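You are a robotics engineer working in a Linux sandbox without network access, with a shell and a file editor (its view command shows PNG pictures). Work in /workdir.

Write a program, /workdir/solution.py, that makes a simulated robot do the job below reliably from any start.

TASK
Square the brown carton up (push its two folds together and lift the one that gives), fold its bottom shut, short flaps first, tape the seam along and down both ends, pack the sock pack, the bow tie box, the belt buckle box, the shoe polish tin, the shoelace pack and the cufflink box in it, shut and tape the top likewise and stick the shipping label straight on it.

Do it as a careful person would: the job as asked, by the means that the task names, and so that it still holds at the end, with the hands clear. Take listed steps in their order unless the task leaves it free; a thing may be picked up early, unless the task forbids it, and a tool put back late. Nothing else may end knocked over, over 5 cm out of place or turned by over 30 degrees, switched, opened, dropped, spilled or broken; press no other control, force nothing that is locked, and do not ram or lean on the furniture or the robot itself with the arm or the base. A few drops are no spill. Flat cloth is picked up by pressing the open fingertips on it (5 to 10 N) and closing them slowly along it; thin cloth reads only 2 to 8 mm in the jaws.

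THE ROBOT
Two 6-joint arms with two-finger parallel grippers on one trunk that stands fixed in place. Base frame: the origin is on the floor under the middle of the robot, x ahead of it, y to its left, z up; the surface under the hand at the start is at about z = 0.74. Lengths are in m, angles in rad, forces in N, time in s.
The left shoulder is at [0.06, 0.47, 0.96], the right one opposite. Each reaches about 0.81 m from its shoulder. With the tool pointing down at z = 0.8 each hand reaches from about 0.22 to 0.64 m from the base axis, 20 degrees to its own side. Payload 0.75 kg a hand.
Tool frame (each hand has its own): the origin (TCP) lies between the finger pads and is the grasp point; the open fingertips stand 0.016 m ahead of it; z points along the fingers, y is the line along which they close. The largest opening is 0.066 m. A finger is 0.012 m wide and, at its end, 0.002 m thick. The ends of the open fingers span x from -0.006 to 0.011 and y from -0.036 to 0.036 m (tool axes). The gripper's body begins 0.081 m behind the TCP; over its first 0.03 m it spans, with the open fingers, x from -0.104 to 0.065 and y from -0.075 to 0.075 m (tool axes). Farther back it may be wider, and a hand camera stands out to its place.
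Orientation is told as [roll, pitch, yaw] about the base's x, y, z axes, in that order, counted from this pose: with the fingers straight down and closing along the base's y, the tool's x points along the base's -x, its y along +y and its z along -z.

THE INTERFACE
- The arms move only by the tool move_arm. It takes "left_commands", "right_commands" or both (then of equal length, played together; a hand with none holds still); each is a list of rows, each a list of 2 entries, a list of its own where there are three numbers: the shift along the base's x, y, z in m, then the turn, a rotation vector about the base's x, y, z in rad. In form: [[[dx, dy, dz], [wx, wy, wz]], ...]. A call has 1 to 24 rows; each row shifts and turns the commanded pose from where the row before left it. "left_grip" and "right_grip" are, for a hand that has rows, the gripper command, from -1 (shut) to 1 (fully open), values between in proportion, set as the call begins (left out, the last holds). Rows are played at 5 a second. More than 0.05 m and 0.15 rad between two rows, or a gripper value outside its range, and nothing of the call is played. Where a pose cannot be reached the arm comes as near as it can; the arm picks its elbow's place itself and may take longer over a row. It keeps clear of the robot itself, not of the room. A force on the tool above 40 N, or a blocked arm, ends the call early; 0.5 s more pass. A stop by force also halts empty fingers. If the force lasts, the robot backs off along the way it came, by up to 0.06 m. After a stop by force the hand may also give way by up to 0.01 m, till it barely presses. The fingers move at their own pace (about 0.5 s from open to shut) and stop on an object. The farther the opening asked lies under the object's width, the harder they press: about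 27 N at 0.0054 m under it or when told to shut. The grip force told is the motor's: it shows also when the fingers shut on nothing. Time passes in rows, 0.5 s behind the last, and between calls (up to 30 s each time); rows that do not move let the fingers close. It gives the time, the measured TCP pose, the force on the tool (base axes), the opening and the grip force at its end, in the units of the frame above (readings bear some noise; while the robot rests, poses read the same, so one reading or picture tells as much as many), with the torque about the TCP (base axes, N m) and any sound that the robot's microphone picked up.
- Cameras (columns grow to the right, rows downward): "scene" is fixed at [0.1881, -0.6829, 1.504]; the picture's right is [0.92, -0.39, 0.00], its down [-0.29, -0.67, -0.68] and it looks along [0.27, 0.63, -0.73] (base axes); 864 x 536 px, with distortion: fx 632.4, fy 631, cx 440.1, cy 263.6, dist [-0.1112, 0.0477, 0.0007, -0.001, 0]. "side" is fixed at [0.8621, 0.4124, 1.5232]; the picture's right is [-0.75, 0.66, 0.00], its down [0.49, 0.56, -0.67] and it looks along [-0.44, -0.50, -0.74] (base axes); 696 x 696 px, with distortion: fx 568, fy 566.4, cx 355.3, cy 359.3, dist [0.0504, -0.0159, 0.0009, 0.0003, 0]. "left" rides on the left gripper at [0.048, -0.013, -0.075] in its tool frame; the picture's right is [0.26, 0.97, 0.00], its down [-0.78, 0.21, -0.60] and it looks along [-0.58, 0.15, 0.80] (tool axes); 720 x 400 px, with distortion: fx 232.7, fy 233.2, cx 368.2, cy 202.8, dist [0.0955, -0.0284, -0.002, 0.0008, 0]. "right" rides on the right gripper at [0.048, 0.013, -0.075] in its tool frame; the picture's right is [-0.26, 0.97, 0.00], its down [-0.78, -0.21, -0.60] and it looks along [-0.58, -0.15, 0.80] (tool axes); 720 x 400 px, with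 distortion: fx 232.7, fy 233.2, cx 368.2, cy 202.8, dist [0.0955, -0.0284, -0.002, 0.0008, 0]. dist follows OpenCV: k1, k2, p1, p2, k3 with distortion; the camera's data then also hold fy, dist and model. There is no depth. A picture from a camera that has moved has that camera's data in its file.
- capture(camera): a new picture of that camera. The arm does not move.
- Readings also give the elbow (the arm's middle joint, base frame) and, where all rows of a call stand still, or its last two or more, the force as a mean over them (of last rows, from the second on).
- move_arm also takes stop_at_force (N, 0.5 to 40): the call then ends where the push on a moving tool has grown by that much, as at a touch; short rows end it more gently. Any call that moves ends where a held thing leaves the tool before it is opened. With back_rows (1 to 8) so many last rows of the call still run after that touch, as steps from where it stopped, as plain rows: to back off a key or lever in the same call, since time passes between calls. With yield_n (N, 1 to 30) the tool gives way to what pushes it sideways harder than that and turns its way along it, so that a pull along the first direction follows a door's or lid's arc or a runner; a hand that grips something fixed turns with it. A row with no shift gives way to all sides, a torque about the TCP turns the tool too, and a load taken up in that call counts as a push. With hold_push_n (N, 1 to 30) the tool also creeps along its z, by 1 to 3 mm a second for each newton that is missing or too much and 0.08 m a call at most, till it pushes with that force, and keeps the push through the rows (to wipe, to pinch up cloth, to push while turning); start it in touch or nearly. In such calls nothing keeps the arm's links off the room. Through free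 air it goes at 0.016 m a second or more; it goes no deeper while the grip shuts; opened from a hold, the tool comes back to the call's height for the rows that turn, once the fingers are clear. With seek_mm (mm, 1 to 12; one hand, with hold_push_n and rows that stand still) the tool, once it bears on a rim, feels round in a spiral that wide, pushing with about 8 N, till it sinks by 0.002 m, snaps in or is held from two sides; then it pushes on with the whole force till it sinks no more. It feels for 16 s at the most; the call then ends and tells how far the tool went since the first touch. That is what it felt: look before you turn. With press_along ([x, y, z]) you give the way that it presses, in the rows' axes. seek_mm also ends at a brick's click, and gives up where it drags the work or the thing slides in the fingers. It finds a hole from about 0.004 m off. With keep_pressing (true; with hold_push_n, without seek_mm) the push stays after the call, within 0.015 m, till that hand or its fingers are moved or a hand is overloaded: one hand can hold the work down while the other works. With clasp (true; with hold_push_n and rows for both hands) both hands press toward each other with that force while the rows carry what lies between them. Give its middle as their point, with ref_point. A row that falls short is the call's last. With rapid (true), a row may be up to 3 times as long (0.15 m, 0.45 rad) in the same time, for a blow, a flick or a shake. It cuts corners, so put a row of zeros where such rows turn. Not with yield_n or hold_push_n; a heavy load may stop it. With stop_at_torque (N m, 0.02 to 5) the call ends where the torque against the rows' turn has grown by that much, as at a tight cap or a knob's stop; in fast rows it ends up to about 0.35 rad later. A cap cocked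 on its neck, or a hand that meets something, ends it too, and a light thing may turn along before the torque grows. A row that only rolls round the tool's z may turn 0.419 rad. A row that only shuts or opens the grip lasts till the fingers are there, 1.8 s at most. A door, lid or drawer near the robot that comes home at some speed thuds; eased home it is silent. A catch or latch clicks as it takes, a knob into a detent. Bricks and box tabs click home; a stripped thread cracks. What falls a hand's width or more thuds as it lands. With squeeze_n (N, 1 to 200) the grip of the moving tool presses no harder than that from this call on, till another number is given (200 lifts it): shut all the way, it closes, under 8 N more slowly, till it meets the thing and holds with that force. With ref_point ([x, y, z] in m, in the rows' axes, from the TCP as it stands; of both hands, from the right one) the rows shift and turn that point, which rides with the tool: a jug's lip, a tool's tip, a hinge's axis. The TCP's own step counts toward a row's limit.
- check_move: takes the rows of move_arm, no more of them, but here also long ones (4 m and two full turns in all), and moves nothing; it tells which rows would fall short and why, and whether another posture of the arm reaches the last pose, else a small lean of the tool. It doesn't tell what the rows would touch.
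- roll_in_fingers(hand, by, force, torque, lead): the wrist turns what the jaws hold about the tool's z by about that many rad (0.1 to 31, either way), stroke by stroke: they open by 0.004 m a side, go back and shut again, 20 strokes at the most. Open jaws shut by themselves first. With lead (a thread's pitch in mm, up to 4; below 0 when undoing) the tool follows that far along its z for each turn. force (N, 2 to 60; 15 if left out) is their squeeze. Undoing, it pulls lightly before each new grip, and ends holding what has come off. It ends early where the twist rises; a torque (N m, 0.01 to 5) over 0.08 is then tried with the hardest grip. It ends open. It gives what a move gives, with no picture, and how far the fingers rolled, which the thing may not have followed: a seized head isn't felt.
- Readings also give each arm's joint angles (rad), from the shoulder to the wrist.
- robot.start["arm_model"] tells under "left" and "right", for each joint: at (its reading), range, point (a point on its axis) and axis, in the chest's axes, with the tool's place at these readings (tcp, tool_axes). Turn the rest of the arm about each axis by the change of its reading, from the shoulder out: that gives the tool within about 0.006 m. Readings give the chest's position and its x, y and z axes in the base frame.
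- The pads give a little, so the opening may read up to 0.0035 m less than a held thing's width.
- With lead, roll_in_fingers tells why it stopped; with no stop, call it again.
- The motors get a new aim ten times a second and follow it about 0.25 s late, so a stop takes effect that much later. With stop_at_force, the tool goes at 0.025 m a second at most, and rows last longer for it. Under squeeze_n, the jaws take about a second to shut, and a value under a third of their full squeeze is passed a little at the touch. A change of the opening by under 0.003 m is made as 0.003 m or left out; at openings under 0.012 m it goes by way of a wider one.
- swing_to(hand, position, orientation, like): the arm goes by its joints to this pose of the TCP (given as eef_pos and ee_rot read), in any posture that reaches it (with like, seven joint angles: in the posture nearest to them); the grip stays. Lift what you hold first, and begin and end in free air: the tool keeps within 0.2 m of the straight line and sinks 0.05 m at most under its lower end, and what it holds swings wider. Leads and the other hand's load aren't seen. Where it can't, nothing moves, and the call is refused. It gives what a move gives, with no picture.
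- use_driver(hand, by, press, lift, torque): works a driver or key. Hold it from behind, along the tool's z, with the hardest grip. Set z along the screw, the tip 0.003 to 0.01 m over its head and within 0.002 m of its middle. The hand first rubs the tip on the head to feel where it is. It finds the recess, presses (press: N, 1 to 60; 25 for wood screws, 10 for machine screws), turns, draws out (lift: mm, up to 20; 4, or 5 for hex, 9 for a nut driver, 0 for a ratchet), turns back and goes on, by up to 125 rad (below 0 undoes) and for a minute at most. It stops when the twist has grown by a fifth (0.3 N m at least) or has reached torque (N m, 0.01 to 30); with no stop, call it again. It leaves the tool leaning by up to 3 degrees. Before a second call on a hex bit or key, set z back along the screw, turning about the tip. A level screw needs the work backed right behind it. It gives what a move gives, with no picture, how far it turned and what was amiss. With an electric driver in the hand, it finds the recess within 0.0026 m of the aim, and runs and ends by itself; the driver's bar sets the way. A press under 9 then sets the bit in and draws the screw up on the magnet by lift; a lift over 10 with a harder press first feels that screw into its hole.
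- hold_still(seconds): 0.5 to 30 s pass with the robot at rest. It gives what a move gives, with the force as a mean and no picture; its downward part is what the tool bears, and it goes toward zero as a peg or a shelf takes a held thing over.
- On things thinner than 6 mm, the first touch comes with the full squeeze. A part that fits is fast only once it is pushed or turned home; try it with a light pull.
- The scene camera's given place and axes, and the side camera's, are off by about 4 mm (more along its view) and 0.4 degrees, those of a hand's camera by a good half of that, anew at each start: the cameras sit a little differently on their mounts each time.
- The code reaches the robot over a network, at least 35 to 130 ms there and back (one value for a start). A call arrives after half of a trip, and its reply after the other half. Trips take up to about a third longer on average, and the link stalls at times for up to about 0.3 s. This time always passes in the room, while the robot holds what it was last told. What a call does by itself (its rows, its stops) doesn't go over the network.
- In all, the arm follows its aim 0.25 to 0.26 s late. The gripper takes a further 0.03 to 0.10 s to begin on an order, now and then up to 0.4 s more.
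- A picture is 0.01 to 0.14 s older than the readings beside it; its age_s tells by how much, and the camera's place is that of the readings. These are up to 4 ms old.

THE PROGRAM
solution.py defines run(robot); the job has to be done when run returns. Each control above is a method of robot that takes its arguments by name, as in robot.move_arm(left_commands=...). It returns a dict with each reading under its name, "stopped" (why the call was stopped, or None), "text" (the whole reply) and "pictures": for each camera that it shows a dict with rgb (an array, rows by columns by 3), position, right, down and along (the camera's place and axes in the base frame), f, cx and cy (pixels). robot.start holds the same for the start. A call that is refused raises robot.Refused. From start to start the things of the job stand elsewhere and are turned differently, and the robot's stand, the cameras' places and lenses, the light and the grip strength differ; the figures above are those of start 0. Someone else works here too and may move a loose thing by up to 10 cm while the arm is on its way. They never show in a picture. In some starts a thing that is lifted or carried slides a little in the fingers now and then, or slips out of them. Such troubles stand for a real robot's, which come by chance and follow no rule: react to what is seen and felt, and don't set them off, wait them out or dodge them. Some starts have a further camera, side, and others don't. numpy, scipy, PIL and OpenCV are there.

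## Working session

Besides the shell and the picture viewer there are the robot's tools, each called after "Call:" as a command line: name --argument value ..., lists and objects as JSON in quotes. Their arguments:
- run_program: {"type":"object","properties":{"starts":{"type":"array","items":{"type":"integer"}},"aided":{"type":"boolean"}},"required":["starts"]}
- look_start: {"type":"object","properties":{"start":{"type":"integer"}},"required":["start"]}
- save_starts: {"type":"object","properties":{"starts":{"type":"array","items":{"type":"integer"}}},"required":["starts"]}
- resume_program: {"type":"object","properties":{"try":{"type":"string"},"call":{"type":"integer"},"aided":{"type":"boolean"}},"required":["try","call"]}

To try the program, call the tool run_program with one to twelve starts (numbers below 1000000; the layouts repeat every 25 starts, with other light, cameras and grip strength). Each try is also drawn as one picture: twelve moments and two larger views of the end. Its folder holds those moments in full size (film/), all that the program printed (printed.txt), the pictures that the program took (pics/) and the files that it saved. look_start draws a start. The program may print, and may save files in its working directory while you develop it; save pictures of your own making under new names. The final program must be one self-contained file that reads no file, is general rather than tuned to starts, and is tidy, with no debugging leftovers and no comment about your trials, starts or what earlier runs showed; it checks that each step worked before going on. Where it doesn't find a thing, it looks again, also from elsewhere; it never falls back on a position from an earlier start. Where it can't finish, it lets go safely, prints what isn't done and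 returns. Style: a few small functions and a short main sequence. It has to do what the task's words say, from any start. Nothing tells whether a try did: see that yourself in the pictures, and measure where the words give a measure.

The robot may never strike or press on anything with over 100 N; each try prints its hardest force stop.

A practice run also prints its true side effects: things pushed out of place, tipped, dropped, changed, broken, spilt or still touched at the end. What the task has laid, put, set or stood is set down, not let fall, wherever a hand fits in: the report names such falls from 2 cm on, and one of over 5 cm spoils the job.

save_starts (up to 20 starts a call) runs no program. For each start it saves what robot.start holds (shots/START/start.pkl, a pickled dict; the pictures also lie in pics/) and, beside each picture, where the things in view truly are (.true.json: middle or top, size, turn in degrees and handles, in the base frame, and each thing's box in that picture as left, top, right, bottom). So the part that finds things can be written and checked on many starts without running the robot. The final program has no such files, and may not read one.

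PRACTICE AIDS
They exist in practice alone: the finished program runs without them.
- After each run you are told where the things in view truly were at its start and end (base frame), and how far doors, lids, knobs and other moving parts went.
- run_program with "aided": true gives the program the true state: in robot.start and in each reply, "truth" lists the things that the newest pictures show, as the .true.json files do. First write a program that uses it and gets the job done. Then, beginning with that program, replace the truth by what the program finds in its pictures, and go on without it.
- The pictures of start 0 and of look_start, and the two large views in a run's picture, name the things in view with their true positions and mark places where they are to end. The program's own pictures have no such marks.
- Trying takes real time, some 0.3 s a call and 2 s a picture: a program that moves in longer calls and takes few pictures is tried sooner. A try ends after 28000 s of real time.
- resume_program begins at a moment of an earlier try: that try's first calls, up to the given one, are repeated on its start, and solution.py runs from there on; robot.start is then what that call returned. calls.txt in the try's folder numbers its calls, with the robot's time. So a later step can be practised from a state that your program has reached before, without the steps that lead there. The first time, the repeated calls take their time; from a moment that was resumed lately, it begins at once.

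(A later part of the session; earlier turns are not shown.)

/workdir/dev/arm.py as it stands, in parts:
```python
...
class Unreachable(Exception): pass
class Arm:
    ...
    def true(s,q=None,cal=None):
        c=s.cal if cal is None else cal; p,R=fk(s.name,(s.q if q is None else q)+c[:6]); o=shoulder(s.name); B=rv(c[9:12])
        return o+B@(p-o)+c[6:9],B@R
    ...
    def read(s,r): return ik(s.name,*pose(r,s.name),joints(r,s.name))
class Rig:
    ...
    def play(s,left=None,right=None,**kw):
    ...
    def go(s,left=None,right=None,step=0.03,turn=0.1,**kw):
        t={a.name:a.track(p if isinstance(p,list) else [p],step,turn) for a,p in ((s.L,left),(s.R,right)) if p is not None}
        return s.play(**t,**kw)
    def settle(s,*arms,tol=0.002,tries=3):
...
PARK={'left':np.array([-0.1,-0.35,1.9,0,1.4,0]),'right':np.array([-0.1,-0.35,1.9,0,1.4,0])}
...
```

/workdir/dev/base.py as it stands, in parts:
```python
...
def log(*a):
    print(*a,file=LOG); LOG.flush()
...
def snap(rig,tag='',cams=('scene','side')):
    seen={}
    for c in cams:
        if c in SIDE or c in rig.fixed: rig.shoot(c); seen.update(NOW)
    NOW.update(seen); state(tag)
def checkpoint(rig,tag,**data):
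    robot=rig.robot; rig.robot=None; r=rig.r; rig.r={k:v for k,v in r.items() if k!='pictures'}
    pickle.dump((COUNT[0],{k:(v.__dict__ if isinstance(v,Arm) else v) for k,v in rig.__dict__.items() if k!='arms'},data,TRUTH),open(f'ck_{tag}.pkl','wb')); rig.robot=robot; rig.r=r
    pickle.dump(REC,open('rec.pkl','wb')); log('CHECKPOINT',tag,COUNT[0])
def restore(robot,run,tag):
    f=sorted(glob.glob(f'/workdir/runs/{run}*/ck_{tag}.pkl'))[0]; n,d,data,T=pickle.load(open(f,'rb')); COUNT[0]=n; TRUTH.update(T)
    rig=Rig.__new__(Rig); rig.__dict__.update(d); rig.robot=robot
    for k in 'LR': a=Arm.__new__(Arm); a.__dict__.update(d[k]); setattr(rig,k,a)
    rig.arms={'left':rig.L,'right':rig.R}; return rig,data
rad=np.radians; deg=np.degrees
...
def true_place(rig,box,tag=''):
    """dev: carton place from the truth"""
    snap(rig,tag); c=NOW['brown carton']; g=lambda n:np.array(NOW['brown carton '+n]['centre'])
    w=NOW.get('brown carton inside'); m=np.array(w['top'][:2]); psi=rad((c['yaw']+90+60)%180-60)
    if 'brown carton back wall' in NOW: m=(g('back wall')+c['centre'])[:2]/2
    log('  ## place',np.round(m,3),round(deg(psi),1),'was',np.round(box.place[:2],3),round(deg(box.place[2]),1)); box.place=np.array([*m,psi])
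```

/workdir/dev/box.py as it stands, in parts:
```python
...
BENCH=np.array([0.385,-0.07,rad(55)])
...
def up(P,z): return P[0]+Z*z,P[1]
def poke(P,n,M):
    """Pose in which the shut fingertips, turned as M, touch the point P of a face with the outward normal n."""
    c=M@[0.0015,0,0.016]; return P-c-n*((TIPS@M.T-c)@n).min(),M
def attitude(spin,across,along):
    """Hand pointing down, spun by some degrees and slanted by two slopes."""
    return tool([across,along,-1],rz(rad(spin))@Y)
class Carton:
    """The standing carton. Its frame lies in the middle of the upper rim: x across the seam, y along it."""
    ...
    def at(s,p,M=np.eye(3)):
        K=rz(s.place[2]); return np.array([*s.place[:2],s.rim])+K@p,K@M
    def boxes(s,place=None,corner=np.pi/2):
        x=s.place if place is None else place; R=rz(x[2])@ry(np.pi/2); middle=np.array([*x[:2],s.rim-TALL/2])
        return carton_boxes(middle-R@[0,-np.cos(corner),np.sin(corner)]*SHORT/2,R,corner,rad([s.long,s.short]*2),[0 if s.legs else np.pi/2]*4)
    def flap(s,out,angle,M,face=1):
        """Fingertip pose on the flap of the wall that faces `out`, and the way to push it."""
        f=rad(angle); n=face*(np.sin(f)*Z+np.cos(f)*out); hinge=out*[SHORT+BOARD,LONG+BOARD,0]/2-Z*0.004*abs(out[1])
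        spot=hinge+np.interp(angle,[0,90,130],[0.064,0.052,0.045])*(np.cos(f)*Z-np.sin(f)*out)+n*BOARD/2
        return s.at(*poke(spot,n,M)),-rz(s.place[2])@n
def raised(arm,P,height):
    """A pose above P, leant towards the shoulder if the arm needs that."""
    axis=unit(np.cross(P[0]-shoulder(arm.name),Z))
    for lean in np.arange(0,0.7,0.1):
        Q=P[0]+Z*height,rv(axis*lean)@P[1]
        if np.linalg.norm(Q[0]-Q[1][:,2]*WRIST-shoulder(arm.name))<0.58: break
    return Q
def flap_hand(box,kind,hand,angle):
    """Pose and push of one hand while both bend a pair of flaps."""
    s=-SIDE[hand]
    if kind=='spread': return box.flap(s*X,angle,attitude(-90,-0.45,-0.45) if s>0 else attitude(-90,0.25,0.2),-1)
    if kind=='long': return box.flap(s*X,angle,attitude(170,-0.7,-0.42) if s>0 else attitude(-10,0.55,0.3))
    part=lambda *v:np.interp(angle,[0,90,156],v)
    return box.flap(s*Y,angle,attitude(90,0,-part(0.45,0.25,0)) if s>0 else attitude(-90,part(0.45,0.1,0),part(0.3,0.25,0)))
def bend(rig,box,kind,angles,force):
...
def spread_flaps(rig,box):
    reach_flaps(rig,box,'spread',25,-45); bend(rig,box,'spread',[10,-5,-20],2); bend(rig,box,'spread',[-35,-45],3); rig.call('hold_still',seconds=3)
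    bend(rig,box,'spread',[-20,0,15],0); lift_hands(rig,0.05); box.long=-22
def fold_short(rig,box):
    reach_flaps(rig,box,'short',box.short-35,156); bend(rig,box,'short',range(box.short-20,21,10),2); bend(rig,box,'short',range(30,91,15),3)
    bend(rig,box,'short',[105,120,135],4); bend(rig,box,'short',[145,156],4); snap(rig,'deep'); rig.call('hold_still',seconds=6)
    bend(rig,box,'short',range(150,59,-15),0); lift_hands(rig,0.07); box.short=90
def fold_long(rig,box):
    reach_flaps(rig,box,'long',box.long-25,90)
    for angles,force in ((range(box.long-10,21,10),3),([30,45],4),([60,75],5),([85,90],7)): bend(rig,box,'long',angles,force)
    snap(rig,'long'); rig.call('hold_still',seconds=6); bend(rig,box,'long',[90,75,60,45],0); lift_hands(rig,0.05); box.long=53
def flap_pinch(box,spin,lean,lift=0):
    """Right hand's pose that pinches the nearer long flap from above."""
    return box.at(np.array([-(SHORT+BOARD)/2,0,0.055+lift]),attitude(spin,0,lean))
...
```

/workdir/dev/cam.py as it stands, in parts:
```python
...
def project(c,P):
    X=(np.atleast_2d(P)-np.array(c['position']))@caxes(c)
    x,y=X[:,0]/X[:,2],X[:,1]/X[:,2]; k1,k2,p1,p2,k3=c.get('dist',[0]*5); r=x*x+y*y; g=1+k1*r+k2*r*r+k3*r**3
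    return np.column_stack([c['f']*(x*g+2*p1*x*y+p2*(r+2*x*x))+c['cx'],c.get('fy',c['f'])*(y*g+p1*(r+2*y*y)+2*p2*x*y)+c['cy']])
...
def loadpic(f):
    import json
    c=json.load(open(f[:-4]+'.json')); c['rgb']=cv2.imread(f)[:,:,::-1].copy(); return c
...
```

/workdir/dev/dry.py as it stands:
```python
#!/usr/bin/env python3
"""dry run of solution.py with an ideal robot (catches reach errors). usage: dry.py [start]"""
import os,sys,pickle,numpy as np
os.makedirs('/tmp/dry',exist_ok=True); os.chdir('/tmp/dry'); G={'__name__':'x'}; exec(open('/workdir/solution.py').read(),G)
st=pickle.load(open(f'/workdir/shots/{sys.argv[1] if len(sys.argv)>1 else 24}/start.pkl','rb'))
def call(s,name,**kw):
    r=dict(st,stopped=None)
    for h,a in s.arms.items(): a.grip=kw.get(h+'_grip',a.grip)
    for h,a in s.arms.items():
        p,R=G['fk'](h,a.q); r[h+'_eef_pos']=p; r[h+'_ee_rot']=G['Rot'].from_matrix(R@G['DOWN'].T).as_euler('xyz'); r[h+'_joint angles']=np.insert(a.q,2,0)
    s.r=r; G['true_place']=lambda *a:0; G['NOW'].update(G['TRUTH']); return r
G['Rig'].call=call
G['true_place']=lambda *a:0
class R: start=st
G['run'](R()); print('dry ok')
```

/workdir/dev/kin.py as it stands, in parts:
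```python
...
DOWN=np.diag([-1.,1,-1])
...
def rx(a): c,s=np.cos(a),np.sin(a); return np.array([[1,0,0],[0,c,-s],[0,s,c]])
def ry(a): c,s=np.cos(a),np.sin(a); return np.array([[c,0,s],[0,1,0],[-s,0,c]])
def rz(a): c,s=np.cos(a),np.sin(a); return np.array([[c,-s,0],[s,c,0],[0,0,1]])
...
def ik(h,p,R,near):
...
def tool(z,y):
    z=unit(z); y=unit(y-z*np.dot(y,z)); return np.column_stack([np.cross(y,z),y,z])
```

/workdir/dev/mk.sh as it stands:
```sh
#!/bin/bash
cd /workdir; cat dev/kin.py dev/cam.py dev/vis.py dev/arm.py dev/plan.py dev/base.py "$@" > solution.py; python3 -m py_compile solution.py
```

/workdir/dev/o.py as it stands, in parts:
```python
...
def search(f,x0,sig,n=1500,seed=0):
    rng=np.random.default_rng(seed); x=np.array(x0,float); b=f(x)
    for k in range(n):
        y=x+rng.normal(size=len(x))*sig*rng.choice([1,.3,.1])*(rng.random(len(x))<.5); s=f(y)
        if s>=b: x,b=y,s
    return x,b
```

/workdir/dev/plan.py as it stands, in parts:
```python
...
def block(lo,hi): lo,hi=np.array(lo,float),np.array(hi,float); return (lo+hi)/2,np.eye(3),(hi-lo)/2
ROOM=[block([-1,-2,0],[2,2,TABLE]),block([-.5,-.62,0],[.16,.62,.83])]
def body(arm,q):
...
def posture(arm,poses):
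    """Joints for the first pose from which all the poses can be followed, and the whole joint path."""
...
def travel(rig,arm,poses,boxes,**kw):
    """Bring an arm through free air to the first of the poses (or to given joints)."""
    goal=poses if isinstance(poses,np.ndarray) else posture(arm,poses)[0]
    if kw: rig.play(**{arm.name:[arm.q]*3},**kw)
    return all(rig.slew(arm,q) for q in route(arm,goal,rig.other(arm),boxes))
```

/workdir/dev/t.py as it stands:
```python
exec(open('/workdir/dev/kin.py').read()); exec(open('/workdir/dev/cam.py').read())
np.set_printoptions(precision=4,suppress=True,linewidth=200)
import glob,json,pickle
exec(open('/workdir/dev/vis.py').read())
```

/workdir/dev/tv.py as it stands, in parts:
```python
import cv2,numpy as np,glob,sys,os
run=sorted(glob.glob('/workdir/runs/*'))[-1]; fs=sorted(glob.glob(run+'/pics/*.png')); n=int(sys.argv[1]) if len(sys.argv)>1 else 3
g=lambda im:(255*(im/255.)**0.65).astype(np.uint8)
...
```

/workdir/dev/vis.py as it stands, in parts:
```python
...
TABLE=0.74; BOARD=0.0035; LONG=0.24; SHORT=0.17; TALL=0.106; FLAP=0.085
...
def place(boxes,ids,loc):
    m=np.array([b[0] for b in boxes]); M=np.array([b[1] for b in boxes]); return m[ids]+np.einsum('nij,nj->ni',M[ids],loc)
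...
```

View /workdir/v/m.png

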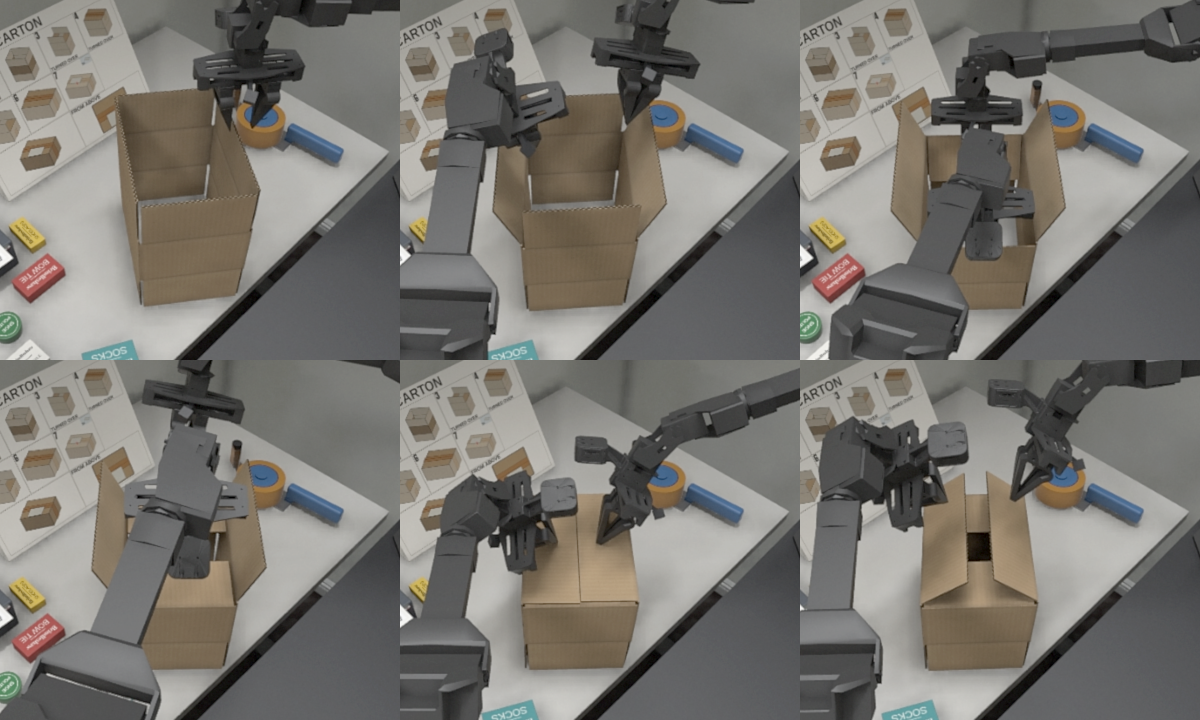

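```bash
cd /workdir; dev/lg '^(12[0-3]|13[4-9]|14[0-3]) ' | cut -c1-140; python3 - <<'E'
import pickle
for k in range(25):
    p=pickle.load(open(f'/workdir/shots/{k}/start.pkl','rb'))['pictures']; print(k,*['%s(%.2f,%.2f,%.2f f%d %dx%d)'%(n,*p[n]['position'],p[n]['f'],*p[n]['rgb'].shape[1::-1]) for n in('scene','side')], p['left']['rgb'].shape[1::-1], int(p['left']['f']))
E
```

```text
120 l at [0.438 0.016 0.992] err [ -9 -7 -16] rot [ 20 28 -16] F [8.7,-16.8,1.8] w 0.0 q [ 0.75 0.58 1.04 0.38 1.16 -0.06]
120 r at [ 0.328 -0.156 1.01 ] err [-1 6 1] rot [15 -4 4] F [8.5,12.3,1.1] w 0.0 q [0.78 0.05 1.71 0.21 1.17 1.33]
121 l at [0.452 0.037 0.978] err [ -8 -5 -17] rot [ 18 26 -16] F [9.2,-16.1,2.3] w 0.0 q [ 0.7 0.57 1.11 0.42 1.12 -0.13]
121 r at [ 0.313 -0.177 0.998] err [-2 5 3] rot [ 20 -10 4] F [6.2,11.1,2.8] w 0.0 q [ 0.76 -0.02 1.85 0.22 1.11 1.29]
123 l at [ 0.427 -0.004 0.99 ] err [ 2 4 -15] rot [29 13 9] F [-9.6,10.5,-2.4] w 0.0 q [0.81 0.59 1.02 0.33 1.14 0.03]
123 r at [ 0.351 -0.13 1.005] err [ 1 1 -1] rot [-4 -1 -1] F [-6.4,-6.7,-2.7] w 0.0 q [0.79 0.18 1.56 0.19 1.21 1.36]
134 l at [0.263 0.067 0.976] err [ 3 3 -15] rot [35 -3 6] F [0.6,-0.9,3.3] w 0.0 q [ 1.16 0.13 1.75 -0.21 0.96 -2.67]
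134 r at [ 0.495 -0.18 0.99 ] err [-2 3 1] rot [ 6 -2 1] F [1.2,1.2,3.4] w 0.0 q [0.47 0.36 1.38 0.38 1.11 1.17]
135 l at [0.26 0.065 0.99 ] err [0 1 0] rot [4 2 1] F [-0.2,-0.4,-4.7] w 0.0 q [ 1.16 0.1 1.73 -0.18 0.97 -2.69]
135 r at [ 0.498 -0.184 0.99 ] err [ 1 -1 0] rot [-4 -3 1] F [-10.1,-4.9,-2.3] w 0.0 q [0.46 0.37 1.37 0.37 1.12 1.17]
136 l at [0.297 0.023 1.004] err [-4 0 2] rot [ 5 6 -7] F [-9.2,13.2,-2.0] w 0.0 q [ 1.12 0.29 1.41 -0.13 1.13 -2.79]
136 r at [ 0.467 -0.149 1.003] err [10 -7 1] rot [ -4 -11 -20] F [-6.1,-8.8,-1.9] w 0.0 q [0.57 0.36 1.33 0.29 1.17 1.33]
137 l at [ 0.329 -0.007 0.952] err [ 1 -2 6] rot [-11 -4 -4] F [-4.5,7.2,2.9] w 0.0 q [ 1.07 0.54 1.16 -0.06 1.23 -2.86]
137 r at [ 0.441 -0.118 0.948] err [ 7 -6 1] rot [ -2 -9 -16] F [-6.8,-7.9,3.0] w 0.0 q [0.68 0.54 1.18 0.19 1.35 1.44]
138 l at [0.321 0.004 0.919] err [ 2 -1 3] rot [-8 -5 -3] F [-2.0,4.4,1.0] w 0.0 q [ 1.06 0.63 1.1 -0.01 1.37 -2.88]
138 r at [ 0.445 -0.121 0.917] err [2 0 1] rot [0 2 1] F [-10.2,-6.5,2.5] w 0.0 q [0.73 0.61 1.14 0.03 1.36 1.49]
139 l at [0.313 0.012 0.91 ] err [1 0 4] rot [-5 3 -6] F [-4.5,9.9,0.4] w 0.0 q [ 1.05 0.66 1.08 0.01 1.44 -2.89]
139 r at [ 0.452 -0.128 0.908] err [ 1 -1 2] rot [ 4 -2 -2] F [-13.1,-6.0,0.2] w 0.0 q [ 0.74 0.64 1.13 -0.05 1.37 1.52]
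143 l at [0.324 0.001 0.977] err [-1 2 3] rot [1 2 0] F [8.1,-12.7,1.2] w 0.0 q [ 1.08 0.46 1.22 -0.09 1.21 -2.84]
143 r at [ 0.438 -0.117 0.974] err [2 0 0] rot [-2 1 1] F [10.7,9.0,0.6] w 0.0 q [0.67 0.45 1.26 0.23 1.27 1.41]
0 scene(0.19,-0.68,1.50 f632 864x536) side(0.86,0.41,1.52 f568 696x696) (720, 400) 232
1 scene(-0.05,0.38,1.54 f534 864x536) side(0.18,-0.66,1.54 f594 696x696) (720, 400) 232
2 scene(0.01,0.19,1.64 f536 864x536) side(-0.29,0.53,2.24 f948 696x696) (720, 400) 232
3 scene(0.32,-0.76,1.57 f436 864x536) side(0.46,1.24,1.78 f948 696x696) (720, 400) 232
4 scene(0.26,-0.69,1.62 f538 864x536) side(0.56,0.67,1.86 f948 696x696) (720, 400) 232
5 scene(0.06,-0.76,1.43 f636 864x536) side(-0.12,0.42,1.89 f948 696x696) (720, 400) 232
6 scene(-0.16,0.79,2.02 f656 864x536) side(-0.07,-0.28,1.75 f693 696x696) (720, 400) 232
7 scene(0.25,-0.84,1.40 f650 864x536) side(0.21,0.63,1.40 f818 696x696) (720, 400) 232
8 scene(0.14,-0.78,1.44 f576 864x536) side(0.72,0.29,1.64 f562 696x696) (720, 400) 232
9 scene(0.25,-0.91,1.53 f582 864x536) side(0.32,0.57,1.38 f796 696x696) (720, 400) 232
10 scene(0.36,-0.75,1.52 f501 864x536) side(0.53,0.93,1.67 f942 696x696) (720, 400) 232
11 scene(0.37,-0.77,1.43 f550 864x536) side(0.76,0.61,1.43 f606 696x696) (720, 400) 232
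12 scene(0.81,0.78,1.63 f656 864x536) side(0.02,0.29,1.62 f707 696x696) (720, 400) 232
13 scene(0.34,0.87,1.68 f656 864x536) side(0.66,-0.76,1.47 f661 696x696) (720, 400) 232
14 scene(0.25,-0.78,1.45 f549 864x536) side(0.68,0.91,1.66 f944 696x696) (720, 400) 232
15 scene(0.30,0.92,1.62 f656 864x536) side(0.83,0.46,1.41 f582 696x696) (720, 400) 232
16 scene(0.37,-0.81,1.54 f559 864x536) side(0.66,0.53,1.54 f628 696x696) (720, 400) 232
17 scene(-0.22,0.28,1.40 f656 864x536) side(0.25,-0.84,1.40 f594 696x696) (720, 400) 232
18 scene(0.13,0.63,1.38 f570 864x536) side(0.16,-0.75,1.38 f705 696x696) (720, 400) 232
19 scene(0.30,-0.72,1.62 f515 864x536) side(0.29,0.61,1.36 f677 696x696) (720, 400) 232
20 scene(0.30,-0.75,1.46 f538 864x536) side(0.56,1.05,1.60 f948 696x696) (720, 400) 232
21 scene(0.14,-0.79,1.33 f616 864x536) side(0.74,0.39,1.56 f604 696x696) (720, 400) 232
22 scene(0.27,-0.63,1.57 f538 864x536) side(0.87,-0.39,1.61 f618 696x696) (720, 400) 232
23 scene(0.28,0.70,1.38 f609 864x536) side(0.29,-0.66,1.56 f581 696x696) (720, 400) 232
24 scene(-0.03,0.40,1.60 f560 864x536) side(-0.22,-0.57,1.85 f824 696x696) (720, 400) 232
```

```bash
cd /workdir; python3 - <<'E'
import re
s=open('dev/box.py').read()
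s=s[:s.index('def flap_pinch')]
s=re.sub(r"def spread_flaps.*?\ndef fold_short","def fold_short",s,flags=re.S)
s=s.replace("    if kind=='spread': return box.flap(s*X,angle,attitude(-90,-0.45,-0.45) if s>0 else attitude(-90,0.25,0.2),-1)\n","")
s=s.replace("part=lambda *v:np.interp(angle,[0,90,156],v)","part=lambda *v:np.interp(angle,[0,90,160],v)").replace("attitude(90,0,-part(0.45,0.25,0)) if s>0 else attitude(-90,part(0.45,0.1,0),part(0.3,0.25,0))","attitude(100,0,-part(0.45,0.25,-0.06)) if s>0 else attitude(-90,part(0.45,0.1,0),part(0.3,0.25,-0.04))")
s=s.replace("box.short-35,156","box.short-35,160").replace("[145,156],4","[148,160],4.5")
s+='''def flap_pinch(box,angle=0,lift=0):
    """The right hand's pose that pinches the nearer long flap from above."""
    bent=ry(rad(angle)); return box.at(bent@Z*(0.055+lift)-X*(SHORT+BOARD)/2,bent@attitude(-90,0,0.35))
def set_up(rig,box):
    """Carry the open carton by a flap to where both hands can work on it, and bend its long flaps outward."""
    L,R=rig.L,rig.R; start=box.place.copy(); way=[]
    for part,lift in [(0,0.06),(0,0)]+[(k/6,0.012) for k in range(7)]+[(1,0)]:
        box.place=start+(BENCH-start)*part; way.append(flap_pinch(box,0,lift))
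    box.place=start; ahead=way+[Carton(BENCH,box.legs) and flap_pinch(Carton(BENCH,box.legs),-40)]
    travel(rig,R,ahead,box.boxes(),right_grip=0); rig.go(right=way[1],step=0.015); rig.settle(R)
    rig.play(right=[R.q]*4,right_grip=-1); rig.go(right=way[2:],step=0.012); rig.settle(R); box.place=BENCH.copy()
    def inside(angle):
        (p,M),push=box.flap(X,angle,attitude(-90,-0.3,-0.5),-1); return (p-rz(box.place[2])@Y*0.01,M),push
    travel(rig,L,[raised(L,inside(35)[0],0.05)]+[inside(f)[0] for f in (35,0,-40)],box.boxes(),left_grip=-1); rig.go(left=[inside(35)[0],inside(15)[0]],step=0.012)
    L.push=2*inside(-40)[1]; angles=range(0,-41,-8)
    rig.go(left=[inside(f)[0] for f in angles],right=[flap_pinch(box,f) for f in angles],step=0.015); snap(rig,'bent'); rig.call('hold_still',seconds=3); L.push=0*Z
    rig.go(left=[inside(f)[0] for f in (-30,-20,0,15)],right=[flap_pinch(box,f) for f in (-32,-25,-21,-21)],step=0.015); box.long=-21
    rig.play(right=[R.q]*4,right_grip=0); rig.go(left=raised(L,L.true(),0.05),right=flap_pinch(box,-21,0.06))
'''
open('dev/box.py','w').write(s)
s=open('dev/plan.py').read()
s=s.replace("    if kw: rig.play","    arm.bias=np.zeros(6); arm.push=np.zeros(3)\n    if kw: rig.play").replace("block([-1,-2,0],[2,2,TABLE])","block([-1,-2,0],[2,2,.82]),block([.69,-2,0],[2,2,1.06])")
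open('dev/plan.py','w').write(s)
s=open('dev/gun.py').read()
open('dev/gun_old.py','w').write(s)
E
cat > dev/gun.py <<'E'
GUN_GRIP=np.array([-0.188,0.034,-0.003]); GUN_HOLD=ry(-rad(37))@DOWN@rz(np.pi)
GUN_BODY=np.array([[0,0,0,.03],[-.103,.059,0,.06],[-.045,.025,0,.035],[-.24,.034,0,.016],[-.285,.034,0,.016]])
def holding_gun(p,G): return p+G@GUN_GRIP,G@GUN_HOLD
def gun_way(arm,origin,yaw,heights):
    """Poses that take the lying gun by its handle, turned by a few degrees if the wrist needs that."""
    for turn in (0,4,-4,7,-7,10,-10):
        p,M=holding_gun(origin,rz(yaw)); way=[(p+Z*h,rz(rad(turn))@M) for h in heights]
        try: q=posture(arm,way)
        except Unreachable: continue
        if np.abs(q[:,[3,5]]).max()<2.9: log('## gun turn',turn,q[[0,-1]]); return way,q[0]
    raise Unreachable('the tape gun')
def take_gun(rig,gun,obstacles):
    R=rig.R; way,q=gun_way(R,*gun,(0.05,0)); travel(rig,R,q,obstacles,right_grip=0.6); rig.go(right=way[1],step=0.01); rig.settle(R)
    rig.play(right=[R.q]*5,right_grip=-1); R.load=((np.array([-0.11,0.045,0])-GUN_GRIP)@GUN_HOLD,3.0); rig.go(right=up(way[1],0.07),step=0.012)
    R.lever=-GUN_GRIP@GUN_HOLD; R.held=np.column_stack([(GUN_BODY[:,:3]-GUN_GRIP)@GUN_HOLD,GUN_BODY[:,3]])
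def roller(box,along,height,lean,across=0):
    """Hand pose that puts the roller's middle there over the seam, with the handle leant forward by some degrees."""
    G=rx(-rad(lean))@np.column_stack([-Z,-Y,-X]); return holding_gun(*box.at(np.array([across,along,height+BOARD/2]),G))
def gstate(rig,tag,cams=('scene','side')):
    snap(rig,tag,cams); g=NOW.get('blue tape gun'); p,Rm=rig.at(rig.R)
    if g:
        G=Rm@GUN_HOLD.T; h=G.T@(np.array(g['handles'][0])-p)+GUN_GRIP; c=G.T@(np.array(g['centre'])-p)+GUN_GRIP; log('  ## @@',tag,'handle in G',np.round(h,3),'centre',np.round(c,3),'w',rig.r['right_width'])
E
cat > dev/f1.py <<'E'
def run(robot):
    rig,d=restore(robot,'033','stand'); box=Carton([.396,-.081,0],True); L,R=rig.L,rig.R
    set_up(rig,box); true_place(rig,box,'spread'); fold_short(rig,box); true_place(rig,box,'short')
    fold_long(rig,box); true_place(rig,box,'open'); checkpoint(rig,'open',box=box.__dict__)
    M=tool([0,-1,-1],X); hold=lambda h:box.at(*poke(np.array([0,0.08,h+BOARD/2]),Z,M))
    travel(rig,R,PARK['right'],box.boxes()); travel(rig,L,[hold(0.08),hold(0)],box.boxes(),left_grip=1); L.push=-12*Z; rig.go(left=hold(0),step=0.01); box.long=90; true_place(rig,box,'hold')
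    take_gun(rig,(np.array([0.587,-0.481,0.769]),rad(5)),box.boxes()); gstate(rig,'lifted')
    way=[roller(box,-0.14,0.03,-8),roller(box,-0.15,-0.06,-8),roller(box,-0.12,0.011,-8),roller(box,0,0.011,0),roller(box,0.12,0.011,63),roller(box,0.15,-0.06,63)]
    travel(rig,R,way,box.boxes()); rig.settle(R); gstate(rig,'ready',['side','scene','left']); checkpoint(rig,'ready',box=box.__dict__)
E
dev/mk.sh dev/box.py dev/gun.py dev/f1.py && python3 dev/dry.py; grep -A2 'gun turn' /tmp/dry/log.txt
```

```text
dry ok
## gun turn 4 [[-0.0124  0.1063  2.6201  2.6704  0.2396  0.2585]
 [-0.0148  0.3413  2.6129  2.8621  0.4572  0.053 ]]
  ## 97 lifted ([0.309, -0.08, 0.879], -90.0, 90) inside [0.396, -0.079, 0.926] | wall 88.7 88.7 | bot 0.1 -0 0 0 | top 0 0 0 0 | gun ([0.439, -0.443, 0.769], 5.0, 0, [[0.347, -0.468, 0.769]])
```

Call:
resume_program --try "033_start24" --call 97 --aided true

```text
start 24: the program ran to its end; ended at 305 s after 88 calls; force stops 0; side effects: tape gun is still touched; picture: runs/048_start24/film.png
truly, at the start (base frame, m): brown carton middle [0.43, -0.035, 0.742], turned -90.0 degrees; sock pack middle [0.289, 0.184, 0.759], turned 62.0 degrees; brown carton inside top [0.383, -0.035, 0.828], turned -90.0 degrees; bow tie box middle [0.507, 0.162, 0.753], turned 92.0 degrees; belt buckle box middle [0.39, 0.277, 0.752], turned -87.0 degrees; shoe polish tin middle [0.467, 0.264, 0.751], turned 97.0 degrees; shoelace pack middle [0.601, 0.116, 0.75], turned -1.0 degrees; cufflink box middle [0.305, 0.275, 0.755], turned -95.0 degrees; shipping label middle [0.59, 0.225, 0.815], turned -90.0 degrees; small sail middle [0.355, 0.381, 0.779], turned -90.0 degrees; small sail middle [0.355, 0.436, 0.779], turned -90.0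 degrees; topmast middle [0.49, 0.355, 0.783], turned -70.0 degrees; brown carton front bottom flap middle [0.334, -0.035, 0.742], turned to 0.0 degrees (shut 90.0, open 0.0); brown carton back bottom flap middle [0.334, -0.205, 0.752], turned to 0.0 degrees (shut 90.0, open 0.0); brown carton left bottom flap middle [0.338, 0.0, 0.749], turned to 0.0 degrees (shut 90.0, open 0.0); brown carton back wall middle [0.43, -0.205, 0.752], turned to 178.0 degrees (shut 90.0, open 0.0)
truly, at the end (base frame, m): brown carton middle [0.299, -0.273, 0.879], turned -6.0 degrees; sock pack middle [0.289, 0.184, 0.759], turned 62.0 degrees; bow tie box middle [0.507, 0.163, 0.753], turned 92.0 degrees; belt buckle box middle [0.39, 0.277, 0.752], turned -87.0 degrees; shoe polish tin middle [0.467, 0.264, 0.751], turned 97.0 degrees; shoelace pack middle [0.603, 0.117, 0.75], turned -2.0 degrees; cufflink box middle [0.305, 0.275, 0.755], turned -95.0 degrees; shipping label middle [0.59, 0.225, 0.815], turned -90.0 degrees; blue tape gun middle [0.521, -0.196, 1.097], turned 110.0 degrees; brown carton back wall middle [0.323, -0.101, 0.879], turned to 92.2 degrees (shut 90.0, open 0.0); brown carton back bottom flap middle [0.322, -0.113, 0.974], turned to 16.4 degrees (shut 90.0, open 0.0); brown carton left bottom flap middle [0.232, -0.18, 0.927], turned to 91.5 degrees (shut 90.0, open 0.0); brown carton back top flap middle [0.323, -0.1, 0.783], turned to -1.3 degrees (shut 90.0, open 0.0); brown carton left wall middle [0.19, -0.174, 0.879], turned to 87.8 degrees (shut 90.0, open 0.0); brown carton right bottom flap middle [0.389, -0.193, 0.923], turned to 96.2 degrees (shut 90.0, open 0.0); brown carton left top flap middle [0.19, -0.174, 0.787], turned to 0.0 degrees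 (shut 90.0, open 0.0)
truly, parts that move: brown carton front bottom flap turns from 90 (shut) to 0 (open) degrees: 0 at the start, -38.6 to 84.5 on the way, 40.6 at the end; brown carton back bottom flap turns from 90 (shut) to 0 (open) degrees: 0 at the start, -30.5 to 22.3 on the way, 16.4 at the end; brown carton left bottom flap turns from 90 (shut) to 0 (open) degrees: 0 at the start, 0 to 153 on the way, 91.5 at the end; brown carton back wall turns from 90 (shut) to 0 (open) degrees: 178 at the start, 87.9 to 178 on the way, 92.2 at the end; brown carton right bottom flap turns from 90 (shut) to 0 (open) degrees: 0 at the start, 0 to 161.6 on the way, 96.2 at the end; brown carton right wall turns from 90 (shut) to 0 (open) degrees: 88.7 at the start, 87.6 to 88.7 on the way, 87.7 at the end; brown carton left wall turns from 90 (shut) to 0 (open) degrees: 88.7 at the start, 87.6 to 92.1 on the way, 87.8 at the end; brown carton front top flap turns from 90 (shut) to 0 (open) degrees: 0.4 at the start, -0.6 to 0.4 on the way, 0.1 at the end
```

```bash
cd /workdir; dev/lg '##|!!|CHECK' | cut -c1-170; dev/lg . | tail -22 | grep -v '##' | cut -c1-150;  cat > dev/pv.py <<'E'
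# pv.py [run|0] pattern n cols [w]: last n matching pics
import cv2,glob,numpy as np,sys,re
a=sys.argv; run=sorted(glob.glob('/workdir/runs/'+('' if a[1]=='0' else a[1])+'*'))[-1]; fs=[f for f in sorted(glob.glob(run+'/pics/*.png')) if re.search(a[2],f.split('/')[-1])][-int(a[3]):]; cols=int(a[4]); W=int(a[5]) if len(a)>5 else 480
exec(open('/workdir/dev/cam.py').read()); out=[]
for f in fs:
    c=loadpic(f); im=(255*(c['rgb'][:,:,::-1]/255.)**0.7).astype(np.uint8)
    if 'scene' in f or 'side' in f:
        P=np.array([float(v) for v in a[6].split(',')]) if len(a)>6 else np.array([.385,-.07,.9,.27]); u=project(c,P[:3])[0]; r=P[3]*c['f']/np.linalg.norm(P[:3]-c['position'])
        im=cv2.resize(cv2.getRectSubPix(im,(int(2*r),int(1.5*r)),tuple(map(float,u))),(W,W*3//4),interpolation=cv2.INTER_CUBIC)
    else: im=cv2.resize(im[:,93:627],(W,W*3//4),interpolation=cv2.INTER_AREA)
    cv2.putText(im,f.split('/')[-1][:-4],(3,12),0,.4,(0,255,255),1); out.append(im)
while len(out)%cols: out.append(out[0]*0)
cv2.imwrite('/workdir/v/m.png',np.vstack([np.hstack(out[i:i+cols]) for i in range(0,len(out),cols)]))
E
sed -i '1i import numpy as np' dev/pv.py; python3 dev/pv.py 0 . 3 3
```

```text
 ## 112 bent ([0.335,-0.138,0.88],-35.0,90) inside [0.385,-0.067,0.927] | wall . 88.1 | bot -38.1 -0 -30.4 0 | top -0.6 . . . | gun None
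 ## 118 spread ([0.334,-0.139,0.879],-36.0,90) inside [0.385,-0.068,0.926] | wall 88.4 88.4 | bot -19.1 -0 -14.6 0 | top . . . . | gun None
 ## place [ 0.386 -0.07 ] 54.0 was [ 0.385 -0.07 ] 55.0
 ## 135 deep ([0.332,-0.137,0.879],-35.0,90) inside [0.382,-0.066,0.926] | wall 87.8 87.8 | bot . 153 . 160.8 | top . 0 . 0 | gun None
 ## 140 short ([0.332,-0.137,0.879],-35.0,90) inside [0.381,-0.067,0.926] | wall 87.7 87.7 | bot -19.1 91.9 -14.6 97.2 | top . . . . | gun None
 ## place [ 0.384 -0.068] 55.0 was [ 0.386 -0.07 ] 54.0
 ## 155 long ([0.286,-0.185,0.879],-40.0,90) inside [0.341,-0.118,0.926] | wall 87.7 87.7 | bot 72.2 91.8 3.7 96.5 | top . . -1.6 . | gun None
 ## 160 open ([0.286,-0.184,0.879],-40.0,90) inside [0.342,-0.117,0.926] | wall . 87.7 | bot 41.1 91.8 3.7 96.5 | top . . 0.3 . | gun None
 ## place [ 0.344 -0.119] 50.0 was [ 0.384 -0.068] 55.0
CHECKPOINT open 160
 ## 167 hold ([0.299,-0.273,0.879],-6.0,90) inside [0.308,-0.187,0.926] | wall . 87.8 | bot 40.6 91.5 16.4 96.2 | top . 0 -1.3 . | gun None
 ## place [ 0.311 -0.187] 84.0 was [ 0.344 -0.119] 50.0
## gun turn 4 [[-0.0124 0.1063 2.6201 2.6704 0.2396 0.2585]
 ## 176 lifted ([0.299,-0.273,0.879],-6.0,90) inside None | wall . 87.8 | bot . 91.5 16.4 96.2 | top . 0 -1.3 . | gun ([0.436,-0.435,0.837],9.0,4,[[0.346,-0.467,0.843]])
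 ## @@ lifted handle in G [-0.239 0.037 0.003] centre [-0.145 0.054 -0.004] w 0.0217
 ## 185 ready ([0.299,-0.273,0.879],-6.0,90) inside None | wall . 87.8 | bot . 91.5 16.4 96.2 | top . 0 -1.3 . | gun ([0.521,-0.196,1.097],110.0,105,[[0.513,-0.22,1.189]]
 ## @@ ready handle in G [-0.233 0.031 0.011] centre [-0.142 0.049 -0.014] w 0.0217
CHECKPOINT ready 185
 [-0.0148 0.3413 2.6129 2.8621 0.4572 0.053 ]]
168 r at [ 0.352 -0.497 1.071] err [-4 3 -1] rot [-7 0 -4] F [6.5,0.2,3.2] w 0.0524 q [-0.08 -0.37 1.92 -0.01 1.4 0.02]
169 r at [ 0.44 -0.438 0.866] err [11 11 16] rot [-28 -72 103] F [0.9,-1.0,3.6] w 0.0524 q [-0.02 0.06 2.55 2.37 0.37 0.24]
170 r at [ 0.427 -0.447 0.848] err [-3 2 -2] rot [5 5 2] F [1.1,0.3,2.3] w 0.0524 q [-0.01 0.07 2.58 2.48 0.33 0.24]
171 r at [ 0.394 -0.462 0.814] err [-3 1 -2] rot [3 2 3] F [0.6,0.1,2.5] w 0.0524 q [-0.01 0.11 2.63 2.67 0.25 0.26]
172 r at [ 0.398 -0.462 0.766] err [1 1 0] rot [-1 -5 2] F [-3.4,0.6,5.9] w 0.0524 q [-0.01 0.35 2.61 2.87 0.47 0.05]
173 r at [ 0.399 -0.464 0.765] err [ 2 0 -1] rot [ 0 -3 0] F [-3.9,1.0,1.0] w 0.0221 q [-0.02 0.35 2.61 2.86 0.46 0.05]
174 r at [ 0.397 -0.462 0.838] err [0 2 2] rot [ 3 -5 6] F [0.4,-1.8,-9.4] w 0.0217 q [-0.01 0.01 2.61 2.41 0.16 0.52]
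177 r at [ 0.471 -0.436 0.903] err [-3 1 0] rot [0 3 0] F [-1.0,-1.0,-7.0] w 0.0217 q [-0.01 0.01 2.44 2.15 0.3 0.25]
178 r at [ 0.543 -0.353 1.115] err [ 2 28 -43] rot [ 561 319 -348] F [-8.0,-0.3,-7.9] w 0.0217 q [-0.01 0.02 1.7 0.98 0.88 -0.72]
179 r at [ 0.538 -0.378 1.155] err [-3 3 -3] rot [ 2 10 5] F [-8.4,0.4,-9.0] w 0.0217 q [-0. 0.02 1.45 0.6 1.09 -1.06]
180 r at [ 0.507 -0.204 1.145] err [-4 1 0] rot [-8 2 5] F [-14.1,-3.2,-9.8] w 0.0217 q [ 0.27 0.35 1.06 0.83 1.46 -1.12]
181 r at [ 0.512 -0.205 1.146] err [2 0 0] rot [10 -3 -1] F [-13.0,-3.4,-9.3] w 0.0217 q [ 0.26 0.37 1.05 0.85 1.46 -1.13]
182 r at [ 0.511 -0.206 1.144] err [ 1 -1 -1] rot [-2 7 -4] F [2.4,0.0,-9.6] w 0.0217 q [ 0.26 0.37 1.05 0.83 1.47 -1.11]
CHECKPOINT ready 185
```

View /workdir/v/m.png

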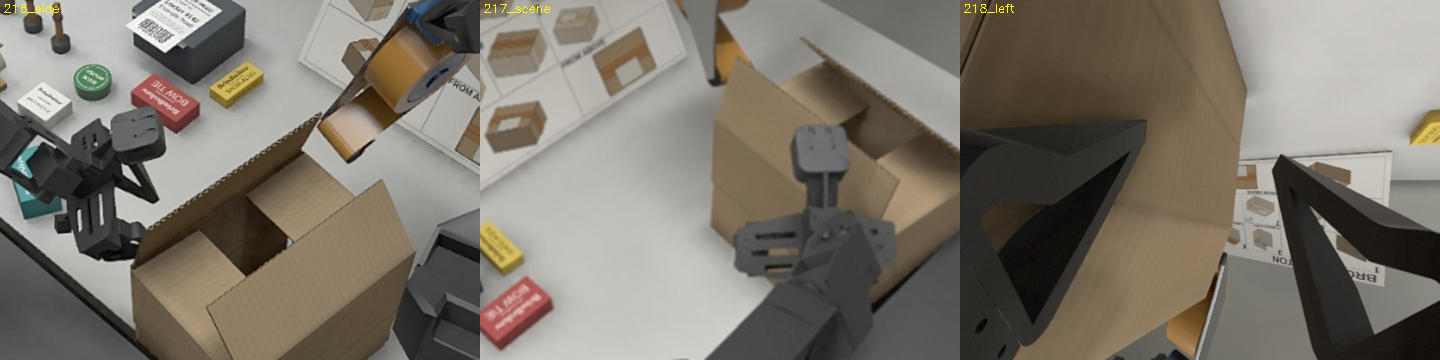

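```bash
cd /workdir; dev/lg '^(14[1-9]|15[0-3]) ' | cut -c1-110; echo; dev/lg '^(15[3-9]|160) ' 047 | cut -c1-110;  python3 dev/pv.py 0 'side|scene' 10 5 288; ls runs/048*/pics | tail -12 | tr '\n' ' '
```

```text
141 l at [ 0.317 -0.023 1.047] err [-4 -1 3] rot [-6 -1 -9] F [-4.1,7.9,-1.2] w 0.0 q [ 1.13 0.57 0.82 -0.13 1
142 l at [0.51 0.131 1.078] err [ 1 2 -1] rot [-1 1 6] F [14.3,-9.0,5.6] w 0.0 q [ 0.56 0.44 0.97 0.23 1.3 -1.
143 l at [0.461 0.053 1.033] err [-3 -1 -1] rot [ 7 10 2] F [-1.7,1.7,1.2] w 0.0 q [ 0.61 0.56 0.98 0.61 1.31 
144 r at [ 0.452 -0.121 1.042] err [ 3 -2 -2] rot [-8 0 -3] F [8.8,5.0,4.1] w 0.0 q [0.64 0.53 0.89 0.24 1.59 
145 r at [ 0.324 -0.204 1.047] err [-3 1 1] rot [ 4 -1 4] F [5.1,4.5,2.6] w 0.0 q [ 0.66 -0.22 1.94 0.31 1.01 
146 r at [ 0.305 -0.189 1.032] err [ 0 -1 -3] rot [-3 5 -4] F [0.2,-1.0,2.2] w 0.0 q [ 0.69 -0.2 1.98 0.4 0.99
147 l at [0.459 0.053 0.983] err [-4 -1 -1] rot [-4 -2 -4] F [0.9,-1.7,4.5] w 0.0 q [ 0.61 0.56 1.15 0.66 1.17
147 r at [ 0.304 -0.19 0.983] err [-2 -2 -2] rot [-5 9 -6] F [0.7,0.7,4.3] w 0.0 q [ 0.68 -0.15 2.11 0.46 0.84
148 l at [0.465 0.058 0.983] err [ 2 3 -1] rot [ 5 11 6] F [-12.3,8.3,-2.7] w 0.0 q [ 0.59 0.58 1.12 0.65 1.19
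148 r at [ 0.306 -0.187 0.985] err [1 1 0] rot [ 2 -1 5] F [-4.6,-4.6,-1.7] w 0.0 q [ 0.68 -0.15 2.1 0.47 0.84
149 l at [0.464 0.053 0.984] err [ 0 -1 0] rot [-3 2 0] F [3.2,-2.0,-0.4] w 0.0 q [ 0.6 0.58 1.12 0.66 1.18 -1
150 l at [0.434 0.003 1.007] err [9 3 2] rot [-4 -9 13] F [-5.7,11.5,-1.2] w 0.0 q [ 0.72 0.59 1.02 0.59 1.17 
150 r at [ 0.343 -0.135 1.006] err [-1 0 0] rot [-2 -4 6] F [-4.8,-8.1,-1.0] w 0.0 q [ 0.74 0.03 1.82 0.4 0.91
151 l at [ 0.436 -0.004 0.985] err [24 15 -4] rot [ 8 -7 43] F [1.9,9.1,4.1] w 0.0 q [ 0.73 0.62 1.05 0.58 1.1
151 r at [ 0.357 -0.116 0.989] err [ 0 -1 -1] rot [-5 3 3] F [-8.4,-11.1,0.8] w 0.0 q [ 0.75 0.12 1.76 0.41 0.
152 l at [ 0.423 -0.016 0.953] err [ 18 14 -11] rot [20 -5 28] F [5.7,4.2,4.0] w 0.0 q [ 0.77 0.64 1.11 0.59 1
152 r at [ 0.363 -0.107 0.958] err [-1 -2 -5] rot [-9 5 9] F [-1.5,-4.1,7.8] w 0.0 q [ 0.75 0.19 1.77 0.44 0.8
153 l at [ 0.399 -0.032 0.934] err [ -5 -2 -16] rot [ 26 17 -15] F [1.1,-1.6,3.1] w 0.0 q [ 0.81 0.66 1.13 0.6
153 r at [ 0.365 -0.105 0.943] err [ 0 -1 -8] rot [-8 1 7] F [2.0,1.8,6.4] w 0.0 q [ 0.76 0.21 1.79 0.46 0.77 

153 l at [0.479 0.054 0.987] err [-1 2 3] rot [ 1 5 -9] F [-4.8,3.0,-0.5] w 0.0 q [ 0.57 0.74 0.83 0.67 1.42 -
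153 r at [ 0.281 -0.159 0.984] err [ 0 2 -1] rot [-4 1 5] F [-0.4,0.9,3.9] w 0.0 q [ 0.87 -0.17 2.12 0.29 0.7 
154 l at [0.481 0.051 0.985] err [ 2 -1 2] rot [-6 -6 1] F [3.0,-1.0,3.3] w 0.0 q [ 0.57 0.74 0.83 0.67 1.4 -1
155 l at [0.481 0.051 0.984] err [ 1 -1 0] rot [-2 -1 0] F [14.0,-8.5,2.6] w 0.0 q [ 0.57 0.74 0.83 0.67 1.4 -
155 r at [ 0.283 -0.162 0.986] err [ 2 -1 2] rot [ 6 -4 -7] F [4.9,6.5,-0.3] w 0.0 q [ 0.86 -0.18 2.13 0.29 0.
156 r at [ 0.282 -0.162 0.984] err [ 1 -1 -1] rot [-3 2 -9] F [1.2,-0.8,3.6] w 0.0 q [ 0.86 -0.18 2.14 0.29 0.
157 l at [0.435 0.008 1.003] err [ 1 2 -2] rot [ 6 -1 9] F [13.7,-6.5,2.6] w 0.0 q [ 0.69 0.68 0.88 0.63 1.34 
157 r at [ 0.329 -0.115 1.004] err [ 1 0 -3] rot [-9 -1 -5] F [-9.0,-8.2,-0.7] w 0.0 q [ 0.85 0.01 1.85 0.25 0
158 l at [ 0.425 -0.005 0.991] err [9 8 2] rot [ 0 -10 20] F [13.7,-4.7,5.3] w 0.0 q [ 0.72 0.67 0.94 0.63 1.2
158 r at [ 0.345 -0.097 0.989] err [ 0 1 -1] rot [-4 2 -1] F [-8.6,-8.4,3.4] w 0.0 q [ 0.85 0.1 1.79 0.28 0.77
159 l at [ 0.409 -0.021 0.963] err [ 1 0 -1] rot [-12 -1 4] F [3.7,-1.8,9.3] w 0.0 q [ 0.76 0.68 1.02 0.66 1.1
159 r at [ 0.355 -0.086 0.963] err [ 1 2 -1] rot [ 7 -1 -10] F [0.4,2.5,9.8] w 0.0 q [ 0.85 0.17 1.79 0.31 0.6
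160 l at [ 0.406 -0.024 0.95 ] err [-1 -2 0] rot [-14 0 3] F [5.9,-4.5,16.5] w 0.0 q [ 0.76 0.69 1.05 0.68 1.1
160 r at [ 0.355 -0.086 0.95 ] err [ 1 1 -1] rot [ 7 -4 -4] F [2.0,3.4,14.6] w 0.0 q [ 0.85 0.19 1.81 0.33 0.6
200_side.json 200_side.png 208_scene.json 208_scene.png 209_side.json 209_side.png 216_side.json 216_side.png 217_scene.json 217_scene.png 218_left.json 218_left.png 
```

```bash
cd /workdir; cat > /tmp/r.py <<'E'
exec(open('/workdir/dev/t.py').read()); import sys
R=pickle.load(open(glob.glob(f'runs/{sys.argv[1]}*/rec.pkl')[0],'rb'))
for n,name,d in R:
    if int(sys.argv[3])<=n<=int(sys.argv[4]):
        q,way,bias,sent,read,load,F,M=d[sys.argv[2]]; qs=ik(sys.argv[2],*sent,q)
        print(n,'sent-q',((qs-q)*1000).round(),'read-sent',((read-qs)*1000).round(),'bias',(bias*1000).round(),'way',way.round(1),M)
E
python3 /tmp/r.py 048 left 147 153 | sed 's/  */ /g'; python3 /tmp/r.py 048 right 149 153| sed 's/  */ /g'; grep -n -A1 -E '^ *(149|15[0-3])' runs/048*/calls.txt | cut -c1-120 | head
```

```text
147 sent-q [ 5. -17. 10. 14. -5. -7.] read-sent [ 2. 6. 13. -8. -9. -1.] bias [0. 0. 0. 0. 0. 0.] way [ 0.9 1. 1. 1. -1. -1. ] [0.19, 0.08, -0.05]
148 sent-q [-10. -6. -30. -0. 14. 13.] read-sent [ 2. 8. 26. -1. -2. -6.] bias [ -6. 11. -23. -6. 14. 8.] way [-0.7 1. -0.7 -0.7 0.7 0.7] [-0.15, -0.04, -0.05]
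149 sent-q [ 5. -31. -12. 8. -2. -4.] read-sent [-4. 34. 7. -4. 3. 4.] bias [ 1. 8. -19. -4. 3. 1.] way [ 0.7 -0.7 0.7 0.7 -0.7 -0.7] [0.14, 0.11, -0.03]
150 sent-q [ 26. -6. -28. 3. -3. 8.] read-sent [-38. 13. 9. -7. 4. -6.] bias [ 1. 8. -19. -4. 3. 1.] way [ 1. 1. -1. -1. -1. 1.] [0.04, 0.04, -0.11]
151 sent-q [26. 1. -5. 0. -2. 8.] read-sent [-68. 13. -10. -13. 3. -4.] bias [ 1. 8. -19. -4. 3. 1.] way [ 1. 1. 1. -1. -1. 1.] [-0.14, -0.06, 0.06]
152 sent-q [15. 8. -2. 5. -2. -6.] read-sent [-49. 6. 4. -19. -2. -1.] bias [ 1. 8. -19. -4. 3. 1.] way [ 1. 1. 1. 1. -1. -1.] [0.11, -0.08, -0.02]
153 sent-q [ 6. 16. 1. -0. -1. -6.] read-sent [ 3. 11. -2. -6. 8. 5.] bias [ 1. 8. -19. -4. 3. 1.] way [ 1. 1. 1. 1. -1. -1.] [0.16, 0.04, -0.02]
149 sent-q [ 4. -5. -14. 12. -8. -15.] read-sent [-4. 9. 10. -7. 8. 7.] bias [ 0. 0. -7. 2. -2. -8.] way [ 0.7 1. -0.7 1. -1. -1. ] [-0.08, 0.07, 0.06]
150 sent-q [ 6. -5. -18. 3. -11. -1.] read-sent [-5. 4. 19. -5. 12. -3.] bias [ 0. 0. -7. 2. -2. -8.] way [ 1. 1. -1. -1. -1. 1.] [-0.07, 0.15, 0.11]
151 sent-q [ 6. -2. -16. 11. -11. -15.] read-sent [ -8. 5. 13. -13. 18. 14.] bias [ 0. 0. -7. 2. -2. -8.] way [ 1. 1. -1. 1. -1. -1.] [-0.16, 0.08, -0.04]
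152 sent-q [ 6. 3. 9. 9. -8. -15.] read-sent [-8. 3. -2. -7. 10. 2.] bias [ 0. 0. -7. 2. -2. -8.] way [ 1. 1. 1. 1. -1. -1.] [-0.31, 0.31, 0.08]
153 sent-q [ 5. 9. 13. 6. -5. -15.] read-sent [-6. 3. -6. -4. -4. -1.] bias [ 0. 0. -7. 2. -2. -8.] way [ 1. 1. 1. 1. -1. -1.] [-0.24, 0.08, 0.03]
149:149 250.1 s move_arm
150:150 253.2 s move_arm
151:151 254.6 s move_arm
152:152 256.0 s move_arm
153:153 257.0 s move_arm
154-154 257.0 s capture
```

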